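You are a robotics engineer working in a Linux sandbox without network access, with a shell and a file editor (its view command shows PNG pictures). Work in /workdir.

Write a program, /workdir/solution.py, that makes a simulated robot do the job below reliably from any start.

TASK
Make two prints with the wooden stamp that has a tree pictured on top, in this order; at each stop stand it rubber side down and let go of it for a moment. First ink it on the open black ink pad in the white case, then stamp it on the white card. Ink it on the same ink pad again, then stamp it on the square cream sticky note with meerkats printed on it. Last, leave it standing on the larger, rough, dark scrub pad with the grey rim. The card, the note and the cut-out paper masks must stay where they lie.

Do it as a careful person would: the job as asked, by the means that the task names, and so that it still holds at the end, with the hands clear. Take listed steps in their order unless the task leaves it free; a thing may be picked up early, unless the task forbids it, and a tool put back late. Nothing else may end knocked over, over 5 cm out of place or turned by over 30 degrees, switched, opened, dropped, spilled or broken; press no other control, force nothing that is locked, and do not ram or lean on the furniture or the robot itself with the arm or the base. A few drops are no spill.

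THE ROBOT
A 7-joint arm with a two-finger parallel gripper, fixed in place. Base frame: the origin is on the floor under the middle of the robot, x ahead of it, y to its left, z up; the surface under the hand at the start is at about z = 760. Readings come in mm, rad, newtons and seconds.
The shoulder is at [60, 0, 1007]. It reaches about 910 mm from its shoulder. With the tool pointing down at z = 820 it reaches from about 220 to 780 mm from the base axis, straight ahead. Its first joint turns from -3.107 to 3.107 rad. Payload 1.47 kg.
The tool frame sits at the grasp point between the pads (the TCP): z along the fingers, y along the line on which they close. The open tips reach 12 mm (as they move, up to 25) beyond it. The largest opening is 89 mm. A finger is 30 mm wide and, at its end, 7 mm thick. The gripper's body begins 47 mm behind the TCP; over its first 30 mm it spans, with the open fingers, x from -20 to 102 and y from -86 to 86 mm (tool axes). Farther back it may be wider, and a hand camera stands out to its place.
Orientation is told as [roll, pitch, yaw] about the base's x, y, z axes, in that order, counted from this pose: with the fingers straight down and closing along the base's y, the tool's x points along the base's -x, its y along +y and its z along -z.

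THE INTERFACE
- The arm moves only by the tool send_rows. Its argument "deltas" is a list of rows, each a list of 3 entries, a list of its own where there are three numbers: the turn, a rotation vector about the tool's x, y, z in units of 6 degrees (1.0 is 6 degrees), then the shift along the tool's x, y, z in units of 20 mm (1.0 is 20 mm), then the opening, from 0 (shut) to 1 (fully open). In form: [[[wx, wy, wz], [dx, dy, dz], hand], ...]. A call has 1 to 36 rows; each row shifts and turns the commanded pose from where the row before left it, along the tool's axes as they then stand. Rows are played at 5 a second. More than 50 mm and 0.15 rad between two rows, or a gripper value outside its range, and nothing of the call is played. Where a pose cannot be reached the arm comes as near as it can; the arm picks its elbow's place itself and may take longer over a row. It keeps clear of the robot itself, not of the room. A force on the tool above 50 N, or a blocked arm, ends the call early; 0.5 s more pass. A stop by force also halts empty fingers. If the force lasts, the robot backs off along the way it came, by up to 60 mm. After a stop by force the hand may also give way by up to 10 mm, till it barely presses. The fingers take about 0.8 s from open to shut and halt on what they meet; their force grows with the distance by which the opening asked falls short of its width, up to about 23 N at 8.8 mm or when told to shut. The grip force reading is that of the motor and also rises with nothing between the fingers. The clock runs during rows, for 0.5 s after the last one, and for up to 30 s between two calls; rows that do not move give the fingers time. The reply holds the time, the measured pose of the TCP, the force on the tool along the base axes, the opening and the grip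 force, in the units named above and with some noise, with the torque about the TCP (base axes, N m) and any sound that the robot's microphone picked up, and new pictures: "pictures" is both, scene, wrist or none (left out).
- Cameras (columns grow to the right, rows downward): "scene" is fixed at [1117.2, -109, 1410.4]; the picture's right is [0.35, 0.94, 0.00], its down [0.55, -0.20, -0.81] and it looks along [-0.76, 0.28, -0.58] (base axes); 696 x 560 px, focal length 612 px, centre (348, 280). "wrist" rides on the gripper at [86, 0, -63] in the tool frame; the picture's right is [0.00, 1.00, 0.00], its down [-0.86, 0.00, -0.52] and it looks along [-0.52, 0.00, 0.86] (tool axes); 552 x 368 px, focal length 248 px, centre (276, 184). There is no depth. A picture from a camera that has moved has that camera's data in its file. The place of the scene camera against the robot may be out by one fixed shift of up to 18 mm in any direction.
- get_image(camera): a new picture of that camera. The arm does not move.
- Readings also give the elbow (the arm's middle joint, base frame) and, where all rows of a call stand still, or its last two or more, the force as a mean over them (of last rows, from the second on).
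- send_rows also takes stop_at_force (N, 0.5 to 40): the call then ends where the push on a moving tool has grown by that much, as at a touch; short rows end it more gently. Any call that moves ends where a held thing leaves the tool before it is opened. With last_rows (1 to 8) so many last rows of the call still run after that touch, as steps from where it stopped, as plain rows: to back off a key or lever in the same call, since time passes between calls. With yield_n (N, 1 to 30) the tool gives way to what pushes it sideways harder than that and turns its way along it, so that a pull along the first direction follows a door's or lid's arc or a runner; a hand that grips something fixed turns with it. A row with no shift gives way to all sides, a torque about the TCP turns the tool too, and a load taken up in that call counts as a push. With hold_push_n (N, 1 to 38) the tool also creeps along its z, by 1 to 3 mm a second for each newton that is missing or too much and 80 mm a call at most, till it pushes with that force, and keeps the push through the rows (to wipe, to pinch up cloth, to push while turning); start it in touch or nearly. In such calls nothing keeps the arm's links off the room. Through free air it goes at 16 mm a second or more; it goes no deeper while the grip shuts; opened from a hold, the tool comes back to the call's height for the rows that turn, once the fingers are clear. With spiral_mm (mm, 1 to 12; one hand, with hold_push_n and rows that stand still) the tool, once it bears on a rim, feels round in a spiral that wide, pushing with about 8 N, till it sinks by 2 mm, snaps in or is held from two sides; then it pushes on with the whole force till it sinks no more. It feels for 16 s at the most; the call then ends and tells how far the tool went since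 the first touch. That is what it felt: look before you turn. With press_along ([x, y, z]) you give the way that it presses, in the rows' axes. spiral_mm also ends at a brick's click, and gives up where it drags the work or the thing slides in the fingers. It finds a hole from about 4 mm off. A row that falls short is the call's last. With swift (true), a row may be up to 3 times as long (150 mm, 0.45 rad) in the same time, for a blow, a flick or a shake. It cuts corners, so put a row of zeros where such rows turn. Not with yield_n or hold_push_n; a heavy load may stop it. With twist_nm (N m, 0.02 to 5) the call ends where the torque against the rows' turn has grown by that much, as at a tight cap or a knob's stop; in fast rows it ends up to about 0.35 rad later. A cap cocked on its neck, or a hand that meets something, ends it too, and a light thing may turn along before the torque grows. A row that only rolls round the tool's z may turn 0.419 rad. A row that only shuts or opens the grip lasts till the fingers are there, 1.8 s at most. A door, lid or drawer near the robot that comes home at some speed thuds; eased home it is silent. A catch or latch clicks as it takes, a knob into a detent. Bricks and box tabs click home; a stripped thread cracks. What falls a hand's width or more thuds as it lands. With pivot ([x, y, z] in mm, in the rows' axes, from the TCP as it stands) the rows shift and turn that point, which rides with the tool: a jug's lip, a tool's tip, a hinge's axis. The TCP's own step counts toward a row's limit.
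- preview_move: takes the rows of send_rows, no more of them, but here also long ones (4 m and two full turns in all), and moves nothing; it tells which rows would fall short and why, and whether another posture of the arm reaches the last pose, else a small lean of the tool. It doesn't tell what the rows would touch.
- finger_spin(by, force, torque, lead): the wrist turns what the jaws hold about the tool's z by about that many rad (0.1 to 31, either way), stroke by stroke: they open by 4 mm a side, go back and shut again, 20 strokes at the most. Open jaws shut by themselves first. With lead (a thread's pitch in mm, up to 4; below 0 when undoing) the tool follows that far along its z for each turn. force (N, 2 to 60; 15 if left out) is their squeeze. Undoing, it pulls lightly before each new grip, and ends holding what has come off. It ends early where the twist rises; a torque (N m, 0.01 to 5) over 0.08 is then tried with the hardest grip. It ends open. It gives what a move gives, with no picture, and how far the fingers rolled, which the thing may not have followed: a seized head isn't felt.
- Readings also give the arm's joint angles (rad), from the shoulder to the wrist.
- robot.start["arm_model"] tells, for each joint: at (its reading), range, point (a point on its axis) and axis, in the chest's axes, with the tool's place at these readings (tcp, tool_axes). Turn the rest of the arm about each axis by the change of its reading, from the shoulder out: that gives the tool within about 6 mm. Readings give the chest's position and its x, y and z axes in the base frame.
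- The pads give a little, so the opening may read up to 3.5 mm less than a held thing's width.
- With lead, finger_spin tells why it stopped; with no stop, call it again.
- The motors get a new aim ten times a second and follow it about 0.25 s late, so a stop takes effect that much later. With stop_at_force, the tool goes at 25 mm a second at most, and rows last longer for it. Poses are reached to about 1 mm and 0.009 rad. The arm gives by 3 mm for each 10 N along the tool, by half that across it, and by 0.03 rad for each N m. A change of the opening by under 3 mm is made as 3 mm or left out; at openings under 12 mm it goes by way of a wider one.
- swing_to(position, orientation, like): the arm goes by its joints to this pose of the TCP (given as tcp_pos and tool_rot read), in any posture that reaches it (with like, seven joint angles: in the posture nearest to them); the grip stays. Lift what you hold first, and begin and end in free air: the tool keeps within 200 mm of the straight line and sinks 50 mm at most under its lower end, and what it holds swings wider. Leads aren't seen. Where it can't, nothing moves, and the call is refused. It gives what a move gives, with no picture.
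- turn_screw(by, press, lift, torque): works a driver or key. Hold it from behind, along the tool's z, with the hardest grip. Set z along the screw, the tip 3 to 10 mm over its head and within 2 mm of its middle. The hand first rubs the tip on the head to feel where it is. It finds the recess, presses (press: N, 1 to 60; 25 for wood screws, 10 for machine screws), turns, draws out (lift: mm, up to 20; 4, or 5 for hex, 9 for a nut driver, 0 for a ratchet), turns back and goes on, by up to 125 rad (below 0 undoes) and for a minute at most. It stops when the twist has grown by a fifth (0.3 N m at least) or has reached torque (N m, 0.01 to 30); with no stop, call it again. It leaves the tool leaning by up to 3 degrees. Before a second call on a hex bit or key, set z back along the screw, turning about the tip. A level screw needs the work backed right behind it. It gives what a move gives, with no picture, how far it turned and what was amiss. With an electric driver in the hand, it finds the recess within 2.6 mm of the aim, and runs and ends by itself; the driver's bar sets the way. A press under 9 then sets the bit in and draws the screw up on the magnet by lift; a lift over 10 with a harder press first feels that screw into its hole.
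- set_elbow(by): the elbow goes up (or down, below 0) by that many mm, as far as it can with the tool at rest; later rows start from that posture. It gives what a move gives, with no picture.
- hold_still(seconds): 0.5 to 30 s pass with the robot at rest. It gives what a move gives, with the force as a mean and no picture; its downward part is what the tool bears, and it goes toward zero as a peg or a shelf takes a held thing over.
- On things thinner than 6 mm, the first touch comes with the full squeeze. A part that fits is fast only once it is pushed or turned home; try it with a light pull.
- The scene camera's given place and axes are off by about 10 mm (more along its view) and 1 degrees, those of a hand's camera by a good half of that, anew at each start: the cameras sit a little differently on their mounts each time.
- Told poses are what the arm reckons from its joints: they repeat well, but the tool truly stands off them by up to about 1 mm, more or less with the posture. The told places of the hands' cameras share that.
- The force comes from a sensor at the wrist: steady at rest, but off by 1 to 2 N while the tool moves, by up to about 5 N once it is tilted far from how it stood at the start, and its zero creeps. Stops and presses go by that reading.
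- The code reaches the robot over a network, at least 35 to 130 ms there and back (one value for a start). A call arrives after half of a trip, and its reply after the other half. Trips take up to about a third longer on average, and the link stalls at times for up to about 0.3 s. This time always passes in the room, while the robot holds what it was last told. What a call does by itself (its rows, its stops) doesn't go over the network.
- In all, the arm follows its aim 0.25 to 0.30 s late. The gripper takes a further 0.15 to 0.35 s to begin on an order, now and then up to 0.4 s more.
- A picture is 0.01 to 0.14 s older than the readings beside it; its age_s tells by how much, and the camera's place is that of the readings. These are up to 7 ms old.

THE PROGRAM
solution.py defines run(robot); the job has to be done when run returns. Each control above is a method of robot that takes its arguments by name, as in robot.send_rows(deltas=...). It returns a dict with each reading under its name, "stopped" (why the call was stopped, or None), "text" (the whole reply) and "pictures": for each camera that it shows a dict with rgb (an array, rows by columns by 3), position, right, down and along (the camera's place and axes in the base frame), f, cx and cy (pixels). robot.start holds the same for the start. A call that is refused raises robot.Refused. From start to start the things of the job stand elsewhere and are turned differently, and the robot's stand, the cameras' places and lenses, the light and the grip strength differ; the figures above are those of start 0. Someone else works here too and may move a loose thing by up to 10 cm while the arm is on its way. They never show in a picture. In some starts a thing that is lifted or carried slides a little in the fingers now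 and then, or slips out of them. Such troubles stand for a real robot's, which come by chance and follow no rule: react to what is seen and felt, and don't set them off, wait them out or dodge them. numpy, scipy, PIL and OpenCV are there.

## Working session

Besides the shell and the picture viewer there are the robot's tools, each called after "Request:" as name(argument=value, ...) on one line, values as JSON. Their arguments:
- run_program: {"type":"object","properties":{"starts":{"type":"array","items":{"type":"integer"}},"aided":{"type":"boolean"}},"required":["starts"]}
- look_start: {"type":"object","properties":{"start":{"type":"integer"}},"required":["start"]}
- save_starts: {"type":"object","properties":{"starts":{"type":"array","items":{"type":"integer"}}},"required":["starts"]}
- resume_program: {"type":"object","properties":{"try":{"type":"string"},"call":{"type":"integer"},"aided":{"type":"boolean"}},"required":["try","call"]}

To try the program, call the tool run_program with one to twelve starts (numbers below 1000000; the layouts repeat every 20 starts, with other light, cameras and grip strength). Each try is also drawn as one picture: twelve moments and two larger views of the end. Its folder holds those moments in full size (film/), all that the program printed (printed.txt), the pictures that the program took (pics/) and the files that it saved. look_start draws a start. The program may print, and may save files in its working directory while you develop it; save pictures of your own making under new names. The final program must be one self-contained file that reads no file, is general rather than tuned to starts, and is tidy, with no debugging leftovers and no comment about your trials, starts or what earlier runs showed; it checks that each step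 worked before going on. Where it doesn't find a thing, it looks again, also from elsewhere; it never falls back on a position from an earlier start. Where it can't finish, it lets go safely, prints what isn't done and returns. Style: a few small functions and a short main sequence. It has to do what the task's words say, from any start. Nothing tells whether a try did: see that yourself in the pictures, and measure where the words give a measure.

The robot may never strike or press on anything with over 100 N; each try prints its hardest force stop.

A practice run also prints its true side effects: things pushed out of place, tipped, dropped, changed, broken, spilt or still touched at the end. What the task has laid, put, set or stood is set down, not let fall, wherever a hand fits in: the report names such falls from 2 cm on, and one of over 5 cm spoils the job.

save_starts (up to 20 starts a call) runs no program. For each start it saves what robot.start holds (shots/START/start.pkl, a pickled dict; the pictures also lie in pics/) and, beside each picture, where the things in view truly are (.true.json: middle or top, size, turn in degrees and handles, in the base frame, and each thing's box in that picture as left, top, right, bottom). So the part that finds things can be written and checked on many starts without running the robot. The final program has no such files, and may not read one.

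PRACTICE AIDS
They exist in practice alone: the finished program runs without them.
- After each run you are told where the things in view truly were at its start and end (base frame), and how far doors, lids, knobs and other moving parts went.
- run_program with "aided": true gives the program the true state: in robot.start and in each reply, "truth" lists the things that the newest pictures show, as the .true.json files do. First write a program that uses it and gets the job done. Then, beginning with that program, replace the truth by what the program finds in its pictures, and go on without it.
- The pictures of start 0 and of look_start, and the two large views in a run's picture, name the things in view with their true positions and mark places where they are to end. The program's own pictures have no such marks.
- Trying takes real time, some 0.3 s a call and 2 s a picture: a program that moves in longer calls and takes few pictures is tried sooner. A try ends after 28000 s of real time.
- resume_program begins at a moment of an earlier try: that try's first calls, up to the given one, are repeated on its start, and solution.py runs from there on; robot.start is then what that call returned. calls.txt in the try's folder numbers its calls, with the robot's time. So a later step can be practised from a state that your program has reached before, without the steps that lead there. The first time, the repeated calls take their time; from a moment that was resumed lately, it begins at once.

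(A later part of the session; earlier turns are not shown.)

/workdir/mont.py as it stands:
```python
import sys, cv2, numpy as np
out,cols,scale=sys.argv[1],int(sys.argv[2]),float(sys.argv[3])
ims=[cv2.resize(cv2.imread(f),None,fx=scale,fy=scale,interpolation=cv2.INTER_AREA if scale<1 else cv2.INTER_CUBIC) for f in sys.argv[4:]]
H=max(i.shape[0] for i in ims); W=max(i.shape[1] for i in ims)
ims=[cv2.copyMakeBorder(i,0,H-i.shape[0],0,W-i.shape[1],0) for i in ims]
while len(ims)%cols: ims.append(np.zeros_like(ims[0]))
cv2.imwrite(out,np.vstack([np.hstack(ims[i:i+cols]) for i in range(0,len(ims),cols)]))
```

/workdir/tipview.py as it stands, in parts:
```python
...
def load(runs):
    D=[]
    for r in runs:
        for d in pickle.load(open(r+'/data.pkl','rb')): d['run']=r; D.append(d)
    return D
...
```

Request:
run_program(starts=[3001,3002,3004,3005,3007,3010,3011,3013,3015,3016,3017,3019])

```text
start 3001: the program ran to its end; ended at 298 s after 218 calls; force stops 0; side effects: none; picture: runs/033_start3001/film.png
truly, at the start (base frame, mm): wooden tree stamp middle [671.0, 148.0, 772.0], turned 118.0 degrees; black ink pad middle [743.0, 288.0, 777.0], turned -84.0 degrees; white stamped card middle [609.0, 505.0, 763.0], its own corners [[558.0, 569.0, 763.0], [558.0, 442.0, 763.0], [660.0, 442.0, 763.0], [660.0, 569.0, 763.0]], 100% lying open; stamped sticky note middle [588.0, 357.0, 765.0], its own corners [[550.0, 395.0, 763.0], [551.0, 319.0, 763.0], [626.0, 319.0, 768.0], [625.0, 395.0, 768.0]], 100% lying open; stamp scrub pad middle [367.0, 499.0, 767.0], turned -136.0 degrees
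truly, at the end (base frame, mm): wooden tree stamp middle [371.0, 501.0, 787.0], turned 134.0 degrees; black ink pad middle [742.0, 288.0, 777.0], turned -84.0 degrees; white stamped card middle [609.0, 506.0, 763.0], its own corners [[559.0, 570.0, 763.0], [559.0, 443.0, 763.0], [660.0, 443.0, 763.0], [660.0, 570.0, 763.0]], 100% lying open; stamped sticky note middle [588.0, 357.0, 763.0], its own corners [[550.0, 395.0, 763.0], [551.0, 319.0, 763.0], [626.0, 319.0, 763.0], [626.0, 395.0, 763.0]], 100% lying open; stamp scrub pad middle [367.0, 499.0, 767.0], turned -136.0 degrees; flat meerkat mask middle [574.0, 470.0, 764.0], its own corners [[560.0, 504.0, 764.0], [560.0, 436.0, 763.0], [599.0, 458.0, 764.0], [601.0, 469.0, 764.0]], 100% lying open; curled spare mask middle [560.0, 255.0, 764.0], its own corners [[545.0, 289.0, 763.0], [547.0, 221.0, 763.0], [585.0, 243.0, 767.0], [587.0, 254.0, 767.0]], 100% lying open; grid paper pad middle [667.0, 429.0, 761.0], turned -90.0 degrees; curled spare mask middle [631.0, 281.0, 764.0], its own corners [[624.0, 318.0, 764.0], [609.0, 253.0, 764.0], [653.0, 264.0, 766.0], [658.0, 274.0, 766.0]], 100% lying open; meerkat stamp middle [742.0, 544.0, 783.0], turned -87.0 degrees; large acrylic block middle [749.0, 539.0, 771.0], turned -86.0 degrees
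truly, parts that move: lid of the red ink pad turns from 0 (shut) to 170 (open) degrees: -0 at the start, -0 to -0 on the way, -0 at the end; lid of the blue ink pad turns from 0 (shut) to 170 (open) degrees: -0 at the start, -0 to -0 on the way, -0 at the end
Both prints are made, and the stamp stands on the scrub pad.

start 3002: the program ran to its end; ended at 288 s after 216 calls; force stops 0; side effects: none; picture: runs/033_start3002/film.png
truly, at the start (base frame, mm): wooden tree stamp middle [361.0, 148.0, 772.0], turned -77.0 degrees; black ink pad middle [743.0, 238.0, 777.0], turned -84.0 degrees; white stamped card middle [609.0, 455.0, 763.0], its own corners [[558.0, 519.0, 763.0], [558.0, 392.0, 763.0], [660.0, 392.0, 763.0], [660.0, 519.0, 763.0]], 100% lying open; stamped sticky note middle [588.0, 307.0, 765.0], its own corners [[550.0, 345.0, 763.0], [551.0, 269.0, 763.0], [626.0, 269.0, 768.0], [625.0, 345.0, 768.0]], 100% lying open; stamp scrub pad middle [428.0, 483.0, 767.0], turned 17.0 degrees; curled spare mask middle [560.0, 205.0, 764.0], its own corners [[545.0, 239.0, 763.0], [546.0, 171.0, 763.0], [584.0, 193.0, 767.0], [587.0, 204.0, 767.0]], 100% lying open; flat meerkat mask middle [574.0, 419.0, 764.0], its own corners [[560.0, 453.0, 764.0], [560.0, 385.0, 763.0], [599.0, 407.0, 764.0], [601.0, 418.0, 764.0]], 100% lying open; curled spare mask middle [631.0, 231.0, 764.0], its own corners [[624.0, 268.0, 764.0], [608.0, 203.0, 764.0], [653.0, 214.0, 766.0], [658.0, 224.0, 766.0]], 100% lying open; grid paper pad middle [667.0, 379.0, 761.0], turned -90.0 degrees
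truly, at the end (base frame, mm): wooden tree stamp middle [433.0, 485.0, 787.0], turned -73.0 degrees; black ink pad middle [743.0, 239.0, 777.0], turned -83.0 degrees; white stamped card middle [610.0, 456.0, 763.0], its own corners [[558.0, 519.0, 763.0], [559.0, 392.0, 763.0], [661.0, 392.0, 763.0], [660.0, 519.0, 763.0]], 100% lying open; stamped sticky note middle [588.0, 307.0, 763.0], its own corners [[550.0, 345.0, 763.0], [551.0, 269.0, 763.0], [626.0, 270.0, 763.0], [626.0, 346.0, 763.0]], 100% lying open; stamp scrub pad middle [428.0, 483.0, 767.0], turned 17.0 degrees; flat meerkat mask middle [574.0, 419.0, 764.0], its own corners [[560.0, 453.0, 764.0], [560.0, 385.0, 763.0], [599.0, 407.0, 764.0], [602.0, 418.0, 764.0]], 100% lying open; grid paper pad middle [667.0, 379.0, 761.0], turned -90.0 degrees; curled spare mask middle [560.0, 205.0, 764.0], its own corners [[545.0, 239.0, 763.0], [547.0, 171.0, 763.0], [585.0, 193.0, 767.0], [587.0, 204.0, 767.0]], 100% lying open; curled spare mask middle [631.0, 231.0, 764.0], its own corners [[624.0, 268.0, 764.0], [609.0, 203.0, 764.0], [653.0, 214.0, 766.0], [658.0, 224.0, 766.0]], 100% lying open; meerkat stamp middle [742.0, 494.0, 783.0], turned -87.0 degrees; large acrylic block middle [749.0, 489.0, 771.0], turned -86.0 degrees; ink pad lid middle [744.0, 238.0, 767.0], turned -84.0 degrees
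truly, parts that move: lid of the red ink pad turns from 0 (shut) to 170 (open) degrees: -0 at the start, -0 to -0 on the way, -0 at the end
Both prints are made, and the stamp stands on the scrub pad.

start 3004: the program ran to its end; ended at 309 s after 223 calls; force stops 0; side effects: none; picture: runs/033_start3004/film.png
truly, at the start (base frame, mm): wooden tree stamp middle [319.0, 142.0, 772.0], turned -4.0 degrees; black ink pad middle [693.0, 188.0, 777.0], turned -84.0 degrees; white stamped card middle [559.0, 405.0, 763.0], its own corners [[508.0, 469.0, 763.0], [508.0, 342.0, 763.0], [610.0, 342.0, 763.0], [610.0, 469.0, 763.0]], 100% lying open; stamped sticky note middle [538.0, 257.0, 765.0], its own corners [[500.0, 295.0, 763.0], [501.0, 219.0, 763.0], [576.0, 219.0, 768.0], [575.0, 295.0, 768.0]], 100% lying open; stamp scrub pad middle [283.0, 284.0, 767.0], turned -74.0 degrees; flat meerkat mask middle [524.0, 369.0, 764.0], its own corners [[510.0, 403.0, 764.0], [510.0, 335.0, 763.0], [549.0, 357.0, 764.0], [551.0, 368.0, 764.0]], 100% lying open; curled spare mask middle [510.0, 155.0, 764.0], its own corners [[495.0, 189.0, 763.0], [496.0, 121.0, 763.0], [534.0, 143.0, 767.0], [537.0, 154.0, 767.0]], 100% lying open; curled spare mask middle [581.0, 181.0, 764.0], its own corners [[574.0, 218.0, 764.0], [558.0, 153.0, 764.0], [603.0, 164.0, 766.0], [608.0, 174.0, 766.0]], 100% lying open; grid paper pad middle [617.0, 329.0, 761.0], turned -90.0 degrees; meerkat stamp middle [692.0, 444.0, 783.0], turned -87.0 degrees
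truly, at the end (base frame, mm): wooden tree stamp middle [284.0, 289.0, 787.0], turned -74.0 degrees; black ink pad middle [694.0, 190.0, 777.0], turned -84.0 degrees; white stamped card middle [572.0, 404.0, 763.0], its own corners [[527.0, 472.0, 763.0], [516.0, 345.0, 763.0], [617.0, 336.0, 763.0], [628.0, 463.0, 763.0]], 100% lying open; stamped sticky note middle [538.0, 257.0, 763.0], its own corners [[500.0, 295.0, 763.0], [501.0, 219.0, 763.0], [576.0, 220.0, 763.0], [576.0, 296.0, 763.0]], 100% lying open; stamp scrub pad middle [283.0, 284.0, 767.0], turned -74.0 degrees; curled spare mask middle [510.0, 155.0, 764.0], its own corners [[495.0, 189.0, 763.0], [497.0, 121.0, 763.0], [535.0, 143.0, 767.0], [537.0, 154.0, 767.0]], 100% lying open; flat meerkat mask middle [533.0, 371.0, 764.0], its own corners [[522.0, 406.0, 764.0], [516.0, 338.0, 763.0], [557.0, 356.0, 764.0], [560.0, 367.0, 764.0]], 100% lying open; curled spare mask middle [581.0, 181.0, 764.0], its own corners [[574.0, 218.0, 764.0], [559.0, 153.0, 764.0], [603.0, 164.0, 766.0], [608.0, 174.0, 766.0]], 100% lying open; grid paper pad middle [617.0, 329.0, 761.0], turned -90.0 degrees
truly, parts that move: lid of the red ink pad turns from 0 (shut) to 170 (open) degrees: -0 at the start, -0 to -0 on the way, -0 at the end; lid of the blue ink pad turns from 0 (shut) to 170 (open) degrees: -0 at the start, -0 to -0 on the way, -0 at the end; lid of the green ink pad turns from 0 (shut) to 170 (open) degrees: -0 at the start, -0 to -0 on the way, -0 at the end
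On the way to the white card: the stamp slipped out of the fingers.
Both prints are made, and the stamp stands on the scrub pad.

start 3005: the program ran to its end; ended at 300 s after 212 calls; force stops 0; side effects: none; picture: runs/033_start3005/film.png
truly, at the start (base frame, mm): wooden tree stamp middle [340.0, -138.0, 772.0], turned 145.0 degrees; black ink pad middle [743.0, 188.0, 777.0], turned -84.0 degrees; white stamped card middle [609.0, 405.0, 763.0], its own corners [[558.0, 469.0, 763.0], [558.0, 342.0, 763.0], [660.0, 342.0, 763.0], [660.0, 469.0, 763.0]], 100% lying open; stamped sticky note middle [588.0, 257.0, 765.0], its own corners [[550.0, 295.0, 763.0], [551.0, 219.0, 763.0], [626.0, 219.0, 768.0], [625.0, 295.0, 768.0]], 100% lying open; stamp scrub pad middle [438.0, 334.0, 767.0], turned 85.0 degrees; curled spare mask middle [560.0, 155.0, 764.0], its own corners [[545.0, 189.0, 763.0], [546.0, 121.0, 763.0], [584.0, 143.0, 767.0], [587.0, 154.0, 767.0]], 100% lying open; flat meerkat mask middle [574.0, 369.0, 764.0], its own corners [[560.0, 403.0, 764.0], [560.0, 335.0, 763.0], [599.0, 357.0, 764.0], [601.0, 368.0, 764.0]], 100% lying open; curled spare mask middle [631.0, 181.0, 764.0], its own corners [[624.0, 218.0, 764.0], [608.0, 153.0, 764.0], [653.0, 164.0, 766.0], [658.0, 174.0, 766.0]], 100% lying open
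truly, at the end (base frame, mm): wooden tree stamp middle [437.0, 339.0, 787.0], turned -120.0 degrees; black ink pad middle [745.0, 189.0, 777.0], turned -84.0 degrees; white stamped card middle [610.0, 406.0, 763.0], its own corners [[560.0, 469.0, 763.0], [559.0, 342.0, 763.0], [660.0, 342.0, 763.0], [661.0, 469.0, 763.0]], 100% lying open; stamped sticky note middle [588.0, 257.0, 763.0], its own corners [[550.0, 295.0, 763.0], [551.0, 219.0, 763.0], [626.0, 219.0, 763.0], [626.0, 295.0, 763.0]], 100% lying open; stamp scrub pad middle [438.0, 334.0, 767.0], turned 85.0 degrees; flat meerkat mask middle [574.0, 369.0, 764.0], its own corners [[560.0, 403.0, 764.0], [560.0, 336.0, 763.0], [599.0, 357.0, 764.0], [602.0, 368.0, 764.0]], 100% lying open; curled spare mask middle [560.0, 155.0, 764.0], its own corners [[545.0, 189.0, 763.0], [547.0, 121.0, 763.0], [585.0, 143.0, 767.0], [587.0, 154.0, 767.0]], 100% lying open; curled spare mask middle [631.0, 181.0, 764.0], its own corners [[624.0, 218.0, 764.0], [609.0, 153.0, 764.0], [653.0, 164.0, 766.0], [658.0, 174.0, 766.0]], 100% lying open; grid paper pad middle [667.0, 329.0, 761.0], turned -90.0 degrees; meerkat stamp middle [742.0, 444.0, 783.0], turned -87.0 degrees; ink pad lid middle [744.0, 188.0, 767.0], turned -84.0 degrees; large acrylic block middle [749.0, 439.0, 771.0], turned -86.0 degrees
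truly, parts that move: lid of the red ink pad turns from 0 (shut) to 170 (open) degrees: -0 at the start, -0 to -0 on the way, -0 at the end; lid of the blue ink pad turns from 0 (shut) to 170 (open) degrees: -0 at the start, -0 to -0 on the way, -0 at the end; lid of the green ink pad turns from 0 (shut) to 170 (open) degrees: -0 at the start, -0 to -0 on the way, -0 at the end
On the way to the scrub pad: the arm stopped in row 2: the held thing left the tool; the commanded pose is now the measured one.
Both prints are made, and the stamp stands on the scrub pad.

start 3007: the program ran to its end; ended at 288 s after 221 calls; force stops 0; side effects: none; picture: runs/033_start3007/film.png
truly, at the start (base frame, mm): wooden tree stamp middle [408.0, 126.0, 772.0], turned 59.0 degrees; black ink pad middle [693.0, 238.0, 777.0], turned -84.0 degrees; white stamped card middle [559.0, 455.0, 763.0], its own corners [[508.0, 519.0, 763.0], [508.0, 392.0, 763.0], [610.0, 392.0, 763.0], [610.0, 519.0, 763.0]], 100% lying open; stamped sticky note middle [538.0, 307.0, 765.0], its own corners [[500.0, 345.0, 763.0], [501.0, 269.0, 763.0], [576.0, 269.0, 768.0], [575.0, 345.0, 768.0]], 100% lying open; stamp scrub pad middle [321.0, 367.0, 767.0], turned -61.0 degrees; cream card middle [515.0, -60.0, 760.0], its own corners [[475.0, -10.0, 760.0], [481.0, -114.0, 760.0], [555.0, -111.0, 760.0], [549.0, -6.0, 760.0]], 100% lying open; lid of the red ink pad middle [647.0, -50.0, 777.0], turned to -0.0 degrees (shut 0.0, open 170.0); red ink pad middle [650.0, -50.0, 767.0], turned -90.0 degrees; blue card middle [510.0, -200.0, 760.0], its own corners [[477.0, -145.0, 760.0], [469.0, -250.0, 760.0], [543.0, -255.0, 760.0], [551.0, -150.0, 760.0]], 100%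 lying open; curled spare mask middle [510.0, 205.0, 764.0], its own corners [[495.0, 239.0, 763.0], [496.0, 171.0, 763.0], [534.0, 193.0, 767.0], [537.0, 204.0, 767.0]], 100% lying open; lid of the blue ink pad middle [647.0, -200.0, 777.0], turned to -0.0 degrees (shut 0.0, open 170.0); blue ink pad middle [650.0, -200.0, 767.0], turned -90.0 degrees; curled spare mask middle [581.0, 231.0, 764.0], its own corners [[574.0, 268.0, 764.0], [558.0, 203.0, 764.0], [603.0, 214.0, 766.0], [608.0, 224.0, 766.0]], 100% lying open; ink pad lid middle [693.0, 238.0, 767.0], turned -84.0 degrees; pink card middle [515.0, -345.0, 760.0], its own corners [[476.0, -294.0, 760.0], [480.0, -399.0, 760.0], [554.0, -396.0, 760.0], [550.0, -291.0, 760.0]], 100% lying open; wooden sun stamp middle [825.0, -20.0, 772.0], turned -86.0 degrees
truly, at the end (base frame, mm): wooden tree stamp middle [323.0, 369.0, 787.0], turned 30.0 degrees; black ink pad middle [694.0, 239.0, 777.0], turned -84.0 degrees; white stamped card middle [559.0, 456.0, 763.0], its own corners [[507.0, 518.0, 763.0], [509.0, 391.0, 763.0], [611.0, 393.0, 763.0], [609.0, 520.0, 763.0]], 100% lying open; stamped sticky note middle [538.0, 307.0, 763.0], its own corners [[500.0, 345.0, 763.0], [501.0, 269.0, 763.0], [576.0, 269.0, 763.0], [576.0, 345.0, 763.0]], 100% lying open; stamp scrub pad middle [321.0, 367.0, 767.0], turned -61.0 degrees; flat meerkat mask middle [524.0, 419.0, 764.0], its own corners [[509.0, 452.0, 764.0], [510.0, 385.0, 763.0], [549.0, 407.0, 764.0], [551.0, 418.0, 764.0]], 100% lying open; curled spare mask middle [510.0, 205.0, 764.0], its own corners [[495.0, 239.0, 763.0], [497.0, 171.0, 763.0], [535.0, 193.0, 767.0], [537.0, 204.0, 767.0]], 100% lying open; curled spare mask middle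 [581.0, 231.0, 764.0], its own corners [[574.0, 268.0, 764.0], [559.0, 203.0, 764.0], [603.0, 214.0, 766.0], [608.0, 224.0, 766.0]], 100% lying open; grid paper pad middle [617.0, 379.0, 761.0], turned -90.0 degrees; ink pad lid middle [694.0, 239.0, 767.0], turned -84.0 degrees; meerkat stamp middle [692.0, 494.0, 783.0], turned -87.0 degrees; large acrylic block middle [699.0, 489.0, 771.0], turned -86.0 degrees
truly, parts that move: lid of the red ink pad turns from 0 (shut) to 170 (open) degrees: -0 at the start, -0 to -0 on the way, -0 at the end; lid of the blue ink pad turns from 0 (shut) to 170 (open) degrees: -0 at the start, -0 to -0 on the way, -0 at the end
Both prints are made, and the stamp stands on the scrub pad.

start 3010: the program ran to its end; ended at 305 s after 212 calls; force stops 0; side effects: none; picture: runs/033_start3010/film.png
truly, at the start (base frame, mm): wooden tree stamp middle [377.0, -74.0, 772.0], turned -130.0 degrees; black ink pad middle [693.0, 288.0, 777.0], turned -84.0 degrees; white stamped card middle [559.0, 506.0, 763.0], its own corners [[508.0, 569.0, 763.0], [508.0, 442.0, 763.0], [610.0, 442.0, 763.0], [610.0, 569.0, 763.0]], 100% lying open; stamped sticky note middle [538.0, 357.0, 765.0], its own corners [[500.0, 395.0, 763.0], [500.0, 319.0, 763.0], [576.0, 320.0, 768.0], [575.0, 396.0, 768.0]], 100% lying open; stamp scrub pad middle [375.0, 260.0, 767.0], turned -166.0 degrees; curled spare mask middle [510.0, 255.0, 764.0], its own corners [[495.0, 289.0, 763.0], [496.0, 221.0, 763.0], [534.0, 243.0, 767.0], [537.0, 254.0, 767.0]], 100% lying open; curled spare mask middle [581.0, 281.0, 764.0], its own corners [[574.0, 318.0, 764.0], [558.0, 253.0, 764.0], [603.0, 264.0, 766.0], [608.0,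 274.0, 766.0]], 100% lying open; flat meerkat mask middle [524.0, 469.0, 764.0], its own corners [[509.0, 503.0, 764.0], [509.0, 435.0, 763.0], [548.0, 457.0, 764.0], [551.0, 468.0, 764.0]], 100% lying open; grid paper pad middle [617.0, 429.0, 761.0], turned -90.0 degrees; cream card middle [515.0, -10.0, 760.0], its own corners [[475.0, 40.0, 760.0], [481.0, -64.0, 760.0], [555.0, -60.0, 760.0], [549.0, 44.0, 760.0]], 100% lying open; ink pad lid middle [693.0, 288.0, 767.0], turned -84.0 degrees
truly, at the end (base frame, mm): wooden tree stamp middle [377.0, 264.0, 787.0], turned -76.0 degrees; black ink pad middle [693.0, 289.0, 777.0], turned -84.0 degrees; white stamped card middle [560.0, 506.0, 763.0], its own corners [[509.0, 570.0, 763.0], [509.0, 443.0, 763.0], [610.0, 442.0, 763.0], [611.0, 569.0, 763.0]], 100% lying open; stamped sticky note middle [538.0, 357.0, 763.0], its own corners [[500.0, 395.0, 763.0], [501.0, 319.0, 763.0], [576.0, 320.0, 763.0], [576.0, 396.0, 763.0]], 100% lying open; stamp scrub pad middle [375.0, 260.0, 767.0], turned -166.0 degrees; curled spare mask middle [510.0, 255.0, 764.0], its own corners [[495.0, 289.0, 763.0], [496.0, 221.0, 763.0], [534.0, 243.0, 767.0], [537.0, 254.0, 767.0]], 100% lying open; curled spare mask middle [581.0, 281.0, 764.0], its own corners [[574.0, 318.0, 764.0], [559.0, 253.0, 764.0], [603.0, 264.0, 766.0], [608.0, 274.0, 766.0]], 100% lying open; flat meerkat mask middle [524.0, 469.0, 764.0], its own corners [[510.0, 504.0, 764.0], [510.0, 436.0, 763.0], [549.0, 457.0, 764.0], [551.0, 468.0, 764.0]], 100% lying open; cream card middle [515.0, -10.0, 760.0], its own corners [[475.0, 40.0, 760.0], [481.0, -64.0, 760.0], [555.0, -60.0, 760.0], [549.0, 44.0, 760.0]], 100% lying open; grid paper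 pad middle [617.0, 430.0, 761.0], turned -90.0 degrees; ink pad lid middle [693.0, 289.0, 767.0], turned -84.0 degrees; lid of the red ink pad middle [647.0, 0.0, 777.0], turned to -0.0 degrees (shut 0.0, open 170.0); red ink pad middle [650.0, 0.0, 767.0], turned -90.0 degrees
truly, parts that move: lid of the red ink pad turns from 0 (shut) to 170 (open) degrees: -0 at the start, -0 to -0 on the way, -0 at the end; lid of the blue ink pad turns from 0 (shut) to 170 (open) degrees: -0 at the start, -0 to -0 on the way, -0 at the end
Both prints are made, and the stamp stands on the scrub pad.

start 3011: the program ran to its end; ended at 448 s after 327 calls; force stops 0; side effects: none; picture: runs/033_start3011/film.png
truly, at the start (base frame, mm): wooden tree stamp middle [376.0, 105.0, 772.0], turned 69.0 degrees; black ink pad middle [693.0, 238.0, 777.0], turned -84.0 degrees; white stamped card middle [559.0, 455.0, 763.0], its own corners [[508.0, 519.0, 763.0], [508.0, 392.0, 763.0], [610.0, 392.0, 763.0], [610.0, 519.0, 763.0]], 100% lying open; stamped sticky note middle [538.0, 307.0, 765.0], its own corners [[500.0, 345.0, 763.0], [501.0, 269.0, 763.0], [576.0, 269.0, 768.0], [575.0, 345.0, 768.0]], 100% lying open; stamp scrub pad middle [250.0, 316.0, 767.0], turned 111.0 degrees; flat meerkat mask middle [524.0, 419.0, 764.0], its own corners [[510.0, 453.0, 764.0], [510.0, 385.0, 763.0], [549.0, 407.0, 764.0], [551.0, 418.0, 764.0]], 100% lying open
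truly, at the end (base frame, mm): wooden tree stamp middle [254.0, 312.0, 787.0], turned -142.0 degrees; black ink pad middle [693.0, 239.0, 777.0], turned -84.0 degrees; white stamped card middle [559.0, 456.0, 763.0], its own corners [[508.0, 519.0, 763.0], [509.0, 392.0, 763.0], [610.0, 392.0, 763.0], [610.0, 519.0, 763.0]], 100% lying open; stamped sticky note middle [538.0, 307.0, 763.0], its own corners [[500.0, 345.0, 763.0], [501.0, 269.0, 763.0], [576.0, 270.0, 763.0], [576.0, 346.0, 763.0]], 100% lying open; stamp scrub pad middle [250.0, 316.0, 767.0], turned 111.0 degrees; curled spare mask middle [510.0, 205.0, 764.0], its own corners [[495.0, 239.0, 763.0], [496.0, 171.0, 763.0], [534.0, 193.0, 767.0], [537.0, 204.0, 767.0]], 100% lying open; flat meerkat mask middle [524.0, 419.0, 764.0], its own corners [[510.0, 453.0, 764.0], [510.0, 385.0, 763.0], [549.0, 407.0, 764.0], [551.0, 418.0, 764.0]], 100% lying open; curled spare mask middle [581.0, 231.0, 764.0], its own corners [[574.0, 268.0, 764.0], [559.0, 203.0, 764.0], [603.0, 214.0, 766.0], [608.0, 224.0, 766.0]], 100% lying open; grid paper pad middle [617.0, 379.0, 761.0], turned -90.0 degrees
truly, parts that move: lid of the red ink pad turns from 0 (shut) to 170 (open) degrees: -0 at the start, -0 to -0 on the way, -0 at the end; lid of the blue ink pad turns from 0 (shut) to 170 (open) degrees: -0 at the start, -0 to -0 on the way, -0 at the end
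On the way to the white card: the arm stopped in row 8: the held thing left the tool; the commanded pose is now the measured one.
On the way to the ink pad: the stamp is no longer under the hand.
On the way to the scrub pad: the arm stopped in row 9: the held thing left the tool; the commanded pose is now the measured one.
Both prints are made, and the stamp stands on the scrub pad.

start 3013: the program ran to its end; ended at 290 s after 218 calls; force stops 0; side effects: none; picture: runs/033_start3013/film.png
truly, at the start (base frame, mm): wooden tree stamp middle [352.0, 126.0, 772.0], turned 160.0 degrees; black ink pad middle [743.0, 238.0, 777.0], turned -84.0 degrees; white stamped card middle [609.0, 455.0, 763.0], its own corners [[558.0, 519.0, 763.0], [558.0, 392.0, 763.0], [660.0, 392.0, 763.0], [660.0, 519.0, 763.0]], 100% lying open; stamped sticky note middle [588.0, 307.0, 765.0], its own corners [[550.0, 345.0, 763.0], [551.0, 269.0, 763.0], [626.0, 269.0, 768.0], [625.0, 345.0, 768.0]], 100% lying open; stamp scrub pad middle [321.0, 258.0, 767.0], turned -35.0 degrees; cream card middle [565.0, -60.0, 760.0], its own corners [[525.0, -10.0, 760.0], [531.0, -114.0, 760.0], [605.0, -111.0, 760.0], [599.0, -6.0, 760.0]], 100% lying open; blue card middle [560.0, -200.0, 760.0], its own corners [[527.0, -145.0, 760.0], [519.0, -250.0, 760.0], [593.0, -255.0, 760.0], [601.0, -150.0, 760.0]], 100% lying open; lid of the red ink pad middle [697.0, -50.0, 777.0], turned to -0.0 degrees (shut 0.0, open 170.0); red ink pad middle [700.0, -50.0, 767.0], turned -90.0 degrees; lid of the blue ink pad middle [697.0, -200.0, 777.0], turned to -0.0 degrees (shut 0.0, open 170.0); blue ink pad middle [700.0, -200.0, 767.0], turned -90.0 degrees; curled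 spare mask middle [560.0, 205.0, 764.0], its own corners [[545.0, 239.0, 763.0], [546.0, 171.0, 763.0], [584.0, 193.0, 767.0], [587.0, 204.0, 767.0]], 100% lying open; pink card middle [565.0, -345.0, 760.0], its own corners [[526.0, -294.0, 760.0], [530.0, -399.0, 760.0], [604.0, -396.0, 760.0], [600.0, -291.0, 760.0]], 100% lying open; curled spare mask middle [631.0, 231.0, 764.0], its own corners [[624.0, 268.0, 764.0], [608.0, 203.0, 764.0], [653.0, 214.0, 766.0], [658.0, 224.0, 766.0]], 100% lying open; lid of the green ink pad middle [697.0, -350.0, 777.0], turned to -0.0 degrees (shut 0.0, open 170.0); green ink pad middle [700.0, -350.0, 767.0], turned -90.0 degrees
truly, at the end (base frame, mm): wooden tree stamp middle [325.0, 262.0, 787.0], turned -126.0 degrees; black ink pad middle [744.0, 239.0, 777.0], turned -84.0 degrees; white stamped card middle [609.0, 455.0, 763.0], its own corners [[559.0, 519.0, 763.0], [559.0, 392.0, 763.0], [660.0, 392.0, 763.0], [660.0, 519.0, 763.0]], 100% lying open; stamped sticky note middle [588.0, 307.0, 763.0], its own corners [[550.0, 345.0, 763.0], [551.0, 269.0, 763.0], [626.0, 269.0, 763.0], [626.0, 345.0, 763.0]], 100% lying open; stamp scrub pad middle [321.0, 258.0, 767.0], turned -35.0 degrees; curled spare mask middle [560.0, 205.0, 764.0], its own corners [[545.0, 239.0, 763.0], [547.0, 171.0, 763.0], [585.0, 193.0, 767.0], [587.0, 204.0, 767.0]], 100% lying open; flat meerkat mask middle [574.0, 419.0, 764.0], its own corners [[560.0, 453.0, 764.0], [560.0, 385.0, 763.0], [599.0, 407.0, 764.0], [601.0, 418.0, 764.0]], 100% lying open; curled spare mask middle [631.0, 231.0, 764.0], its own corners [[624.0, 268.0, 764.0], [609.0, 203.0, 764.0], [653.0, 214.0, 766.0], [658.0, 224.0, 766.0]], 100% lying open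; grid paper pad middle [667.0, 379.0, 761.0], turned -90.0 degrees; cream card middle [565.0, -60.0, 760.0], its own corners [[525.0, -10.0, 760.0], [531.0, -114.0, 760.0], [605.0, -111.0, 760.0], [599.0, -6.0, 760.0]], 100% lying open
truly, parts that move: lid of the red ink pad turns from 0 (shut) to 170 (open) degrees: -0 at the start, -0 to -0 on the way, -0 at the end; lid of the blue ink pad turns from 0 (shut) to 170 (open) degrees: -0 at the start, -0 to -0 on the way, -0 at the end; lid of the green ink pad turns from 0 (shut) to 170 (open) degrees: -0 at the start, -0 to -0 on the way, -0 at the end
Both prints are made, and the stamp stands on the scrub pad.

start 3015: the program ran to its end; ended at 303 s after 215 calls; force stops 0; side effects: none; picture: runs/033_start3015/film.png
truly, at the start (base frame, mm): wooden tree stamp middle [465.0, -3.0, 772.0], turned -129.0 degrees; black ink pad middle [604.0, 517.0, 777.0], turned -39.0 degrees; white stamped card middle [356.0, 576.0, 763.0], its own corners [[275.0, 585.0, 763.0], [365.0, 495.0, 763.0], [437.0, 567.0, 763.0], [347.0, 657.0, 763.0]], 100% lying open; stamped sticky note middle [446.0, 456.0, 765.0], its own corners [[392.0, 456.0, 763.0], [446.0, 403.0, 763.0], [499.0, 456.0, 768.0], [445.0, 510.0, 768.0]], 100% lying open; stamp scrub pad middle [160.0, 426.0, 767.0], turned 166.0 degrees; cream card middle [689.0, 181.0, 760.0], its own corners [[626.0, 188.0, 760.0], [704.0, 118.0, 760.0], [753.0, 173.0, 760.0], [675.0, 243.0, 760.0]], 100% lying open
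truly, at the end (base frame, mm): wooden tree stamp middle [159.0, 431.0, 787.0], turned -14.0 degrees; black ink pad middle [604.0, 517.0, 777.0], turned -39.0 degrees; white stamped card middle [356.0, 576.0, 763.0], its own corners [[275.0, 584.0, 763.0], [366.0, 495.0, 763.0], [437.0, 568.0, 763.0], [346.0, 657.0, 763.0]], 100% lying open; stamped sticky note middle [446.0, 457.0, 763.0], its own corners [[392.0, 456.0, 763.0], [446.0, 403.0, 763.0], [500.0, 457.0, 763.0], [445.0, 510.0, 763.0]], 100% lying open; stamp scrub pad middle [160.0, 426.0, 767.0], turned 166.0 degrees; flat meerkat mask middle [357.0, 525.0, 764.0], its own corners [[323.0, 539.0, 764.0], [371.0, 492.0, 763.0], [383.0, 535.0, 764.0], [377.0, 544.0, 764.0]], 100% lying open; grid paper pad middle [450.0, 563.0, 761.0], turned -45.0 degrees; curled spare mask middle [498.0, 364.0, 764.0], its own corners [[464.0, 378.0, 763.0], [513.0, 331.0, 763.0], [524.0, 373.0, 767.0], [518.0, 383.0, 767.0]], 100% lying open; curled spare mask middle [530.0, 433.0, 764.0], its own corners [[499.0, 454.0, 764.0], [534.0, 397.0, 764.0], [558.0, 436.0, 766.0], [554.0, 447.0, 766.0]], 100% lying open; meerkat stamp middle [422.0, 697.0, 783.0], turned -42.0 degrees; large acrylic block middle [430.0, 699.0, 771.0], turned -41.0 degrees
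truly, parts that move: lid of the red ink pad turns from 0 (shut) to 170 (open) degrees: -0 at the start, -0 to -0 on the way, -0 at the end
Both prints are made, and the stamp stands on the scrub pad.

start 3016: the program ran to its end; ended at 319 s after 266 calls; force stops 0; side effects: none; picture: runs/033_start3016/film.png
truly, at the start (base frame, mm): wooden tree stamp middle [496.0, 99.0, 772.0], turned -84.0 degrees; black ink pad middle [693.0, 238.0, 777.0], turned -84.0 degrees; white stamped card middle [559.0, 455.0, 763.0], its own corners [[508.0, 519.0, 763.0], [508.0, 392.0, 763.0], [610.0, 392.0, 763.0], [610.0, 519.0, 763.0]], 100% lying open; stamped sticky note middle [538.0, 307.0, 765.0], its own corners [[500.0, 345.0, 763.0], [501.0, 269.0, 763.0], [576.0, 269.0, 768.0], [575.0, 345.0, 768.0]], 100% lying open; stamp scrub pad middle [272.0, 376.0, 767.0], turned -81.0 degrees
truly, at the end (base frame, mm): wooden tree stamp middle [274.0, 380.0, 787.0], turned 8.0 degrees; black ink pad middle [693.0, 239.0, 777.0], turned -84.0 degrees; white stamped card middle [559.0, 454.0, 763.0], its own corners [[508.0, 518.0, 763.0], [508.0, 391.0, 763.0], [610.0, 391.0, 763.0], [610.0, 518.0, 763.0]], 100% lying open; stamped sticky note middle [538.0, 307.0, 763.0], its own corners [[500.0, 345.0, 763.0], [501.0, 269.0, 763.0], [576.0, 269.0, 763.0], [576.0, 345.0, 763.0]], 100% lying open; stamp scrub pad middle [272.0, 376.0, 767.0], turned -81.0 degrees; flat meerkat mask middle [523.0, 418.0, 764.0], its own corners [[509.0, 452.0, 764.0], [509.0, 384.0, 763.0], [548.0, 406.0, 764.0], [551.0, 417.0, 764.0]], 100% lying open; curled spare mask middle [510.0, 205.0, 764.0], its own corners [[495.0, 239.0, 763.0], [496.0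, 171.0, 763.0], [534.0, 193.0, 767.0], [537.0, 204.0, 767.0]], 100% lying open; curled spare mask middle [581.0, 231.0, 764.0], its own corners [[574.0, 268.0, 764.0], [559.0, 203.0, 764.0], [603.0, 214.0, 766.0], [608.0, 224.0, 766.0]], 100% lying open; grid paper pad middle [617.0, 379.0, 761.0], turned -90.0 degrees
truly, parts that move: lid of the red ink pad turns from 0 (shut) to 170 (open) degrees: -0 at the start, -0 to -0 on the way, -0 at the end; lid of the blue ink pad turns from 0 (shut) to 170 (open) degrees: -0 at the start, -0 to -0 on the way, -0 at the end
Both prints are made, and the stamp stands on the scrub pad.

start 3017: the program ran to its end; ended at 293 s after 214 calls; force stops 0; side effects: none; picture: runs/033_start3017/film.png
truly, at the start (base frame, mm): wooden tree stamp middle [95.0, -308.0, 772.0], turned -168.0 degrees; black ink pad middle [288.0, -693.0, 777.0], turned -174.0 degrees; white stamped card middle [505.0, -559.0, 763.0], its own corners [[569.0, -508.0, 763.0], [442.0, -508.0, 763.0], [442.0, -610.0, 763.0], [569.0, -610.0, 763.0]], 100% lying open; stamped sticky note middle [357.0, -538.0, 765.0], its own corners [[395.0, -500.0, 763.0], [319.0, -501.0, 763.0], [319.0, -576.0, 768.0], [395.0, -575.0, 768.0]], 100% lying open; stamp scrub pad middle [416.0, -246.0, 767.0], turned 2.0 degrees; flat meerkat mask middle [469.0, -524.0, 764.0], its own corners [[503.0, -510.0, 764.0], [435.0, -510.0, 763.0], [457.0, -549.0, 764.0], [468.0, -551.0, 764.0]], 100% lying open; curled spare mask middle [255.0, -510.0, 764.0], its own corners [[288.0, -495.0, 763.0], [221.0, -496.0, 763.0], [243.0, -534.0, 767.0], [254.0, -537.0, 767.0]], 100% lying open; curled spare mask middle [281.0, -581.0, 764.0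], its own corners [[318.0, -574.0, 764.0], [253.0, -559.0, 764.0], [264.0, -603.0, 766.0], [274.0, -608.0, 766.0]], 100% lying open; grid paper pad middle [429.0, -617.0, 761.0], turned 180.0 degrees
truly, at the end (base frame, mm): wooden tree stamp middle [418.0, -248.0, 787.0], turned -88.0 degrees; black ink pad middle [288.0, -693.0, 777.0], turned -174.0 degrees; white stamped card middle [512.0, -573.0, 763.0], its own corners [[573.0, -520.0, 763.0], [446.0, -525.0, 763.0], [451.0, -627.0, 763.0], [578.0, -621.0, 763.0]], 100% lying open; stamped sticky note middle [357.0, -538.0, 763.0], its own corners [[395.0, -500.0, 763.0], [319.0, -501.0, 763.0], [319.0, -576.0, 763.0], [395.0, -576.0, 763.0]], 100% lying open; stamp scrub pad middle [416.0, -246.0, 767.0], turned 2.0 degrees; curled spare mask middle [255.0, -510.0, 764.0], its own corners [[289.0, -495.0, 763.0], [221.0, -497.0, 763.0], [243.0, -535.0, 767.0], [254.0, -537.0, 767.0]], 100% lying open; flat meerkat mask middle [474.0, -540.0, 764.0], its own corners [[507.0, -524.0, 764.0], [440.0, -527.0, 763.0], [463.0, -565.0, 764.0], [474.0, -567.0, 764.0]], 100% lying open; curled spare mask middle [281.0, -581.0, 764.0], its own corners [[318.0, -574.0, 764.0], [253.0, -559.0, 764.0], [264.0, -603.0, 766.0], [274.0, -608.0, 766.0]], 100% lying open; grid paper pad middle [429.0, -617.0, 761.0], turned 180.0 degrees
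truly, parts that move: lid of the red ink pad turns from 0 (shut) to 170 (open) degrees: -0 at the start, -0 to -0 on the way, -0 at the end; lid of the blue ink pad turns from 0 (shut) to 170 (open) degrees: -0 at the start, -0 to -0 on the way, -0 at the end
On the way to the white card: the stamp slipped out of the fingers.
Both prints are made, and the stamp stands on the scrub pad.

start 3019: the program ran to its end; ended at 297 s after 216 calls; force stops 0; side effects: none; picture: runs/033_start3019/film.png
truly, at the start (base frame, mm): wooden tree stamp middle [596.0, 87.0, 772.0], turned -149.0 degrees; black ink pad middle [743.0, 188.0, 777.0], turned -84.0 degrees; white stamped card middle [609.0, 406.0, 763.0], its own corners [[558.0, 469.0, 763.0], [558.0, 342.0, 763.0], [660.0, 342.0, 763.0], [660.0, 469.0, 763.0]], 100% lying open; stamped sticky note middle [588.0, 257.0, 765.0], its own corners [[550.0, 295.0, 763.0], [550.0, 219.0, 763.0], [626.0, 220.0, 768.0], [625.0, 296.0, 768.0]], 100% lying open; stamp scrub pad middle [368.0, 53.0, 767.0], turned -30.0 degrees; flat meerkat mask middle [574.0, 369.0, 764.0], its own corners [[559.0, 403.0, 764.0], [559.0, 335.0, 763.0], [598.0, 357.0, 764.0], [601.0, 368.0, 764.0]], 100% lying open; curled spare mask middle [560.0, 155.0, 764.0], its own corners [[545.0, 189.0, 763.0], [546.0, 121.0, 763.0], [584.0, 143.0, 767.0], [587.0, 154.0, 767.0]], 100% lying open; curled spare mask middle [631.0, 181.0, 764.0], its own corners [[624.0, 218.0, 764.0], [608.0, 153.0, 764.0], [653.0, 164.0, 766.0], [658.0, 174.0, 766.0]], 100% lying open; grid paper pad middle [667.0, 329.0, 761.0], turned -90.0 degrees; meerkat stamp middle [741.0, 444.0, 783.0], turned -87.0 degrees
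truly, at the end (base frame, mm): wooden tree stamp middle [373.0, 51.0, 787.0], turned 149.0 degrees; black ink pad middle [745.0, 188.0, 777.0], turned -84.0 degrees; white stamped card middle [609.0, 406.0, 763.0], its own corners [[559.0, 470.0, 763.0], [558.0, 343.0, 763.0], [660.0, 342.0, 763.0], [661.0, 469.0, 763.0]], 100% lying open; stamped sticky note middle [588.0, 257.0, 763.0], its own corners [[550.0, 295.0, 763.0], [551.0, 219.0, 763.0], [626.0, 220.0, 763.0], [626.0, 296.0, 763.0]], 100% lying open; stamp scrub pad middle [368.0, 53.0, 767.0], turned -30.0 degrees; curled spare mask middle [560.0, 155.0, 764.0], its own corners [[545.0, 189.0, 763.0], [547.0, 121.0, 763.0], [585.0, 143.0, 767.0], [587.0, 155.0, 767.0]], 100% lying open; cream card middle [565.0, -110.0, 760.0], its own corners [[525.0, -60.0, 760.0], [531.0, -164.0, 760.0], [605.0, -160.0, 760.0], [599.0, -56.0, 760.0]], 100% lying open; curled spare mask middle [631.0, 181.0, 764.0], its own corners [[624.0, 219.0, 764.0], [609.0, 153.0, 764.0], [653.0, 164.0, 766.0], [658.0, 174.0, 766.0]], 100% lying open; blue card middle [560.0, -250.0, 760.0], its own corners [[527.0, -195.0, 760.0], [519.0, -300.0, 760.0], [593.0, -305.0, 760.0], [601.0, -200.0, 760.0]], 100% lying open; lid of the red ink pad middle [697.0, -100.0, 777.0], turned to -0.0 degrees (shut 0.0, open 170.0); red ink pad middle [700.0, -100.0, 767.0], turned -90.0 degrees; flat meerkat mask middle [573.0, 369.0, 764.0], its own corners [[560.0, 404.0, 764.0], [559.0, 336.0, 763.0], [598.0, 357.0, 764.0], [601.0, 368.0, 764.0]], 100% lying open
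truly, parts that move: lid of the red ink pad turns from 0 (shut) to 170 (open) degrees: -0 at the start, -0 to -0 on the way, -0 at the end; lid of the blue ink pad turns from 0 (shut) to 170 (open) degrees: -0 at the start, -0 to -0 on the way, -0 at the end
Both prints are made, and the stamp stands on the scrub pad.
```

```bash
cd /workdir && for s in 3004 3017; do echo $s; sed -n 50,82p runs/033_start$s/calls.txt | sed 's/ s send_rows//; s/ s get_image/ IMG/; s/ s preview_move/ pv/' | tr '\n' ';'; echo; ls runs/033_start$s/pics | grep png | sed -n 12,34p | tr '\n' ' '; echo; done; python - <<'E'
import json,glob,numpy as np
for s in (3004,3017):
    fs=sorted(glob.glob(f'runs/033_start{s}/pics/*_wrist.json'))
    for f in fs[10:30]: print(f[-14:-11],np.round(json.load(open(f))['position']).astype(int).tolist(),end='; ')
    print()
E
```

```text
3004
50 80.2;51 80.3 IMG;52 81.9;53 82.0 IMG;54 83.7;55 83.8 IMG;56 85.3;57 85.4 IMG;58 85.6 IMG;59 87.4;60 92.4;61 92.5 IMG;62 96.1;63 96.2 IMG;64 96.4 pv;65 96.5 pv;66 98.3;67 100.8;68 100.9 IMG;69 102.1;70 103.8;71 105.6;72 106.8;73 106.9 pv;74 109.9;75 110.0 IMG;76 112.2;77 113.2;78 113.3 IMG;79 116.0;80 117.7;81 119.5;82 122.1;
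039_wrist.png 044_wrist.png 060_wrist.png 063_wrist.png 065_wrist.png 067_wrist.png 070_wrist.png 071_scene.png 075_wrist.png 077_wrist.png 083_wrist.png 092_wrist.png 095_wrist.png 101_wrist.png 104_wrist.png 108_wrist.png 123_wrist.png 125_wrist.png 131_wrist.png 139_wrist.png 141_wrist.png 149_wrist.png 151_wrist.png 
3017
50 76.3 IMG;51 76.4 pv;52 76.5 pv;53 78.3;54 80.8;55 80.8 IMG;56 82.0;57 83.7;58 85.5;59 86.7;60 86.8 pv;61 89.8;62 89.9 IMG;63 92.2;64 93.2;65 93.3 IMG;66 96.1;67 97.7;68 99.5;69 102.0;70 102.1 IMG;71 103.8;72 103.8 IMG;73 104.0 pv;74 105.9;75 107.3;76 107.4 IMG;77 109.8;78 110.8;79 112.2;80 114.3;81 115.8;82 117.2;
043_wrist.png 059_wrist.png 061_wrist.png 067_wrist.png 076_wrist.png 079_wrist.png 086_wrist.png 088_wrist.png 092_wrist.png 108_wrist.png 111_wrist.png 116_wrist.png 124_wrist.png 127_wrist.png 129_wrist.png 137_wrist.png 139_wrist.png 142_wrist.png 144_wrist.png 146_wrist.png 150_wrist.png 165_wrist.png 167_wrist.png 
044 [756, 208, 934]; 060 [731, 201, 1039]; 063 [557, -450, 993]; 065 [557, -450, 993]; 067 [557, -451, 953]; 070 [557, -450, 928]; 075 [793, 133, 1081]; 077 [582, 434, 995]; 083 [758, 199, 934]; 092 [618, 407, 917]; 095 [621, 406, 900]; 101 [582, 431, 1017]; 104 [585, 431, 995]; 108 [622, 448, 913]; 123 [602, 431, 1016]; 125 [732, 201, 1016]; 131 [586, 470, 912]; 139 [704, 191, 916]; 141 [758, 198, 915]; 149 [728, 200, 1016]; 
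043 [311, -759, 939]; 059 [303, -734, 1043]; 061 [533, -605, 998]; 067 [300, -762, 940]; 076 [508, -622, 920]; 079 [507, -624, 905]; 086 [532, -583, 1020]; 088 [531, -588, 998]; 092 [558, -622, 917]; 108 [542, -601, 1021]; 111 [302, -733, 1020]; 116 [513, -635, 917]; 124 [291, -707, 919]; 127 [298, -761, 919]; 129 [299, -761, 915]; 137 [302, -729, 1019]; 139 [302, -733, 1020]; 142 [541, -602, 996]; 144 [304, -734, 1044]; 146 [301, -733, 1021]; 
```

```bash
cd /workdir && A=runs/033_start3004/pics; B=runs/033_start3017/pics; python mont.py v/a.png 4 0.65 $A/077_wrist.png $A/092_wrist.png $A/095_wrist.png $A/101_wrist.png $B/061_wrist.png $B/076_wrist.png $B/079_wrist.png $B/088_wrist.png
```

```text
(no output)
```

View /workdir/v/a.png

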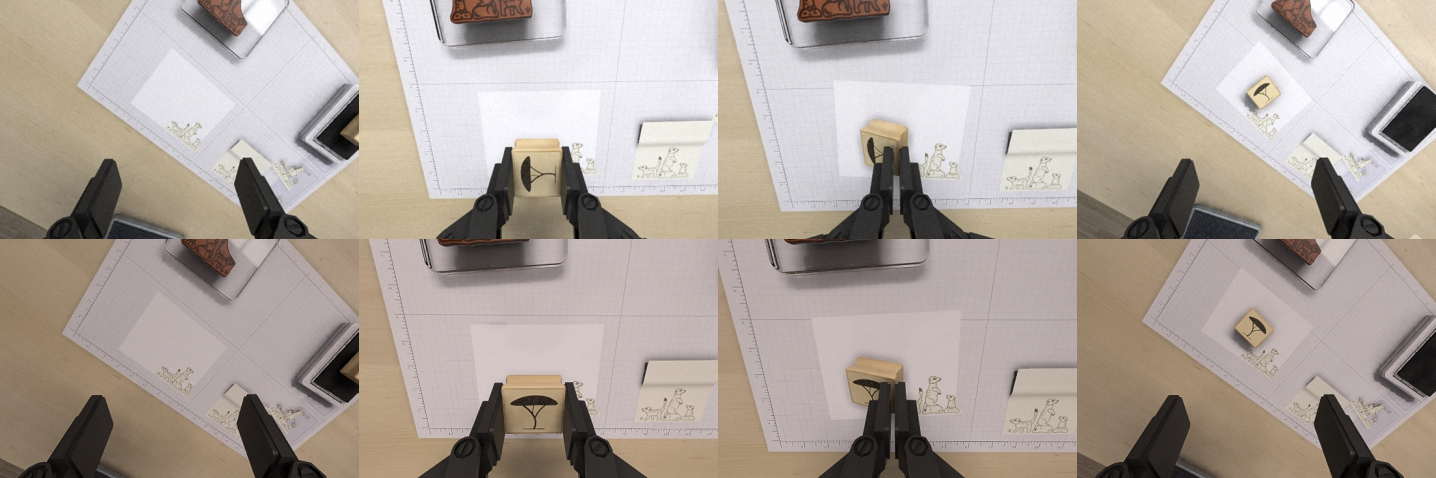

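```bash
cd /workdir && cat > solution.py <<'E'
def show(r):
    print(r['text'][:420].replace('\n',' | '))
def run(robot):
    show(robot.start)
    for _ in range(2):
        r=robot.get_image(camera='wrist')
        print([(t['name'],t['centre'],t.get('tilt'),t.get('yaw')) for t in r['truth'] if t['name'] in('wooden tree stamp','white stamped card')])
        r=robot.send_rows(deltas=[[[0,0,0],[0,0,0],0]]*2); print(r['time'],r['tcp_pos'],r['gripper_width'],r['ft_force'],r['stopped'])
E
```

```text
(no output)
```

Request:
resume_program(try="033_start3004", call=74, aided=true)

```text
start 3004: the program ran to its end; ended at 112 s after 4 calls; force stops 0; side effects: tree stamp is still touched; picture: runs/034_start3004/film.png
truly, at the start (base frame, mm): wooden tree stamp middle [319.0, 142.0, 772.0], turned -4.0 degrees; black ink pad middle [693.0, 188.0, 777.0], turned -84.0 degrees; white stamped card middle [559.0, 405.0, 763.0], its own corners [[508.0, 469.0, 763.0], [508.0, 342.0, 763.0], [610.0, 342.0, 763.0], [610.0, 469.0, 763.0]], 100% lying open; stamped sticky note middle [538.0, 257.0, 765.0], its own corners [[500.0, 295.0, 763.0], [501.0, 219.0, 763.0], [576.0, 219.0, 768.0], [575.0, 295.0, 768.0]], 100% lying open; stamp scrub pad middle [283.0, 284.0, 767.0], turned -74.0 degrees; flat meerkat mask middle [524.0, 369.0, 764.0], its own corners [[510.0, 403.0, 764.0], [510.0, 335.0, 763.0], [549.0, 357.0, 764.0], [551.0, 368.0, 764.0]], 100% lying open; curled spare mask middle [510.0, 155.0, 764.0], its own corners [[495.0, 189.0, 763.0], [496.0, 121.0, 763.0], [534.0, 143.0, 767.0], [537.0, 154.0, 767.0]], 100% lying open; curled spare mask middle [581.0, 181.0, 764.0], its own corners [[574.0, 218.0, 764.0], [558.0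, 153.0, 764.0], [603.0, 164.0, 766.0], [608.0, 174.0, 766.0]], 100% lying open; grid paper pad middle [617.0, 329.0, 761.0], turned -90.0 degrees; meerkat stamp middle [692.0, 444.0, 783.0], turned -87.0 degrees
truly, at the end (base frame, mm): wooden tree stamp middle [557.0, 409.0, 818.0], turned -1.0 degrees; black ink pad middle [693.0, 188.0, 777.0], turned -84.0 degrees; white stamped card middle [559.0, 405.0, 763.0], its own corners [[508.0, 469.0, 763.0], [508.0, 342.0, 763.0], [610.0, 342.0, 763.0], [610.0, 469.0, 763.0]], 100% lying open; stamped sticky note middle [538.0, 257.0, 765.0], its own corners [[500.0, 295.0, 763.0], [501.0, 219.0, 763.0], [576.0, 219.0, 768.0], [575.0, 295.0, 768.0]], 100% lying open; stamp scrub pad middle [283.0, 284.0, 767.0], turned -74.0 degrees; flat meerkat mask middle [524.0, 369.0, 764.0], its own corners [[510.0, 403.0, 764.0], [510.0, 335.0, 763.0], [549.0, 357.0, 764.0], [551.0, 368.0, 764.0]], 100% lying open; grid paper pad middle [617.0, 329.0, 761.0], turned -90.0 degrees; meerkat stamp middle [692.0, 444.0, 783.0], turned -87.0 degrees; large acrylic block middle [698.0, 439.0, 771.0], turned -86.0 degrees; curled spare mask middle [581.0, 181.0, 764.0], its own corners [[574.0, 218.0, 764.0], [559.0, 153.0, 764.0], [603.0, 164.0, 766.0], [608.0, 174.0, 766.0]], 100% lying open; curled spare mask middle [510.0, 155.0, 764.0], its own corners [[495.0, 189.0, 763.0], [496.0, 121.0, 763.0], [534.0, 143.0, 767.0], [537.0, 154.0, 767.0]], 100% lying open; ink pad lid middle [693.0, 188.0, 767.0], turned -84.0 degrees; long acrylic block middle [880.0, 410.0, 768.0], turned -87.0 degrees
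truly, parts that move: lid of the red ink pad turns from 0 (shut) to 170 (open) degrees: -0 at the start, -0 to -0 on the way, -0 at the end; lid of the blue ink pad turns from 0 (shut) to 170 (open) degrees: -0 at the start, -0 to -0 on the way, -0 at the end; lid of the green ink pad turns from 0 (shut) to 170 (open) degrees: -0 at the start, -0 to -0 on the way, -0 at the end
time: 109.9 | tcp_pos: [552.6, 408.6, 836.4] | tool_rot: [-0.003, 0.263, 3.124] | ft_force: [-0.5, 0.4, -0.1] | ft_torque: [-0.05, -0.05, -0.02] | gripper_width: 35.7 | gripper_force: 27.5 | joint angles: [0.689, 0.586, 0.056, 1.677, -0.321, 0.705, 0.976] | elbow: [217.1, 133.0, 1221.9] | joints allow a turn about the tool's z of: [2.793, -4.363] | chest position: [-0.1, -0.1, 1007.2] | chest axes: [[1.0, 0.0001, 0.0], [-0.0001, 1.0, 0.0]
[('wooden tree stamp', [557.0, 409.0, 817.0], 1, -1.0), ('white stamped card', [559.0, 405.0, 763.0], None, None)]
111.0 [552.7, 408.6, 836.4] 35.7 [-0.2, 0.3, -0.3] None
[('wooden tree stamp', [557.0, 409.0, 818.0], 1, -1.0), ('white stamped card', [559.0, 405.0, 763.0], None, None)]
112.2 [552.7, 408.6, 836.4] 35.7 [0.0, 0.3, 0.1] None
```

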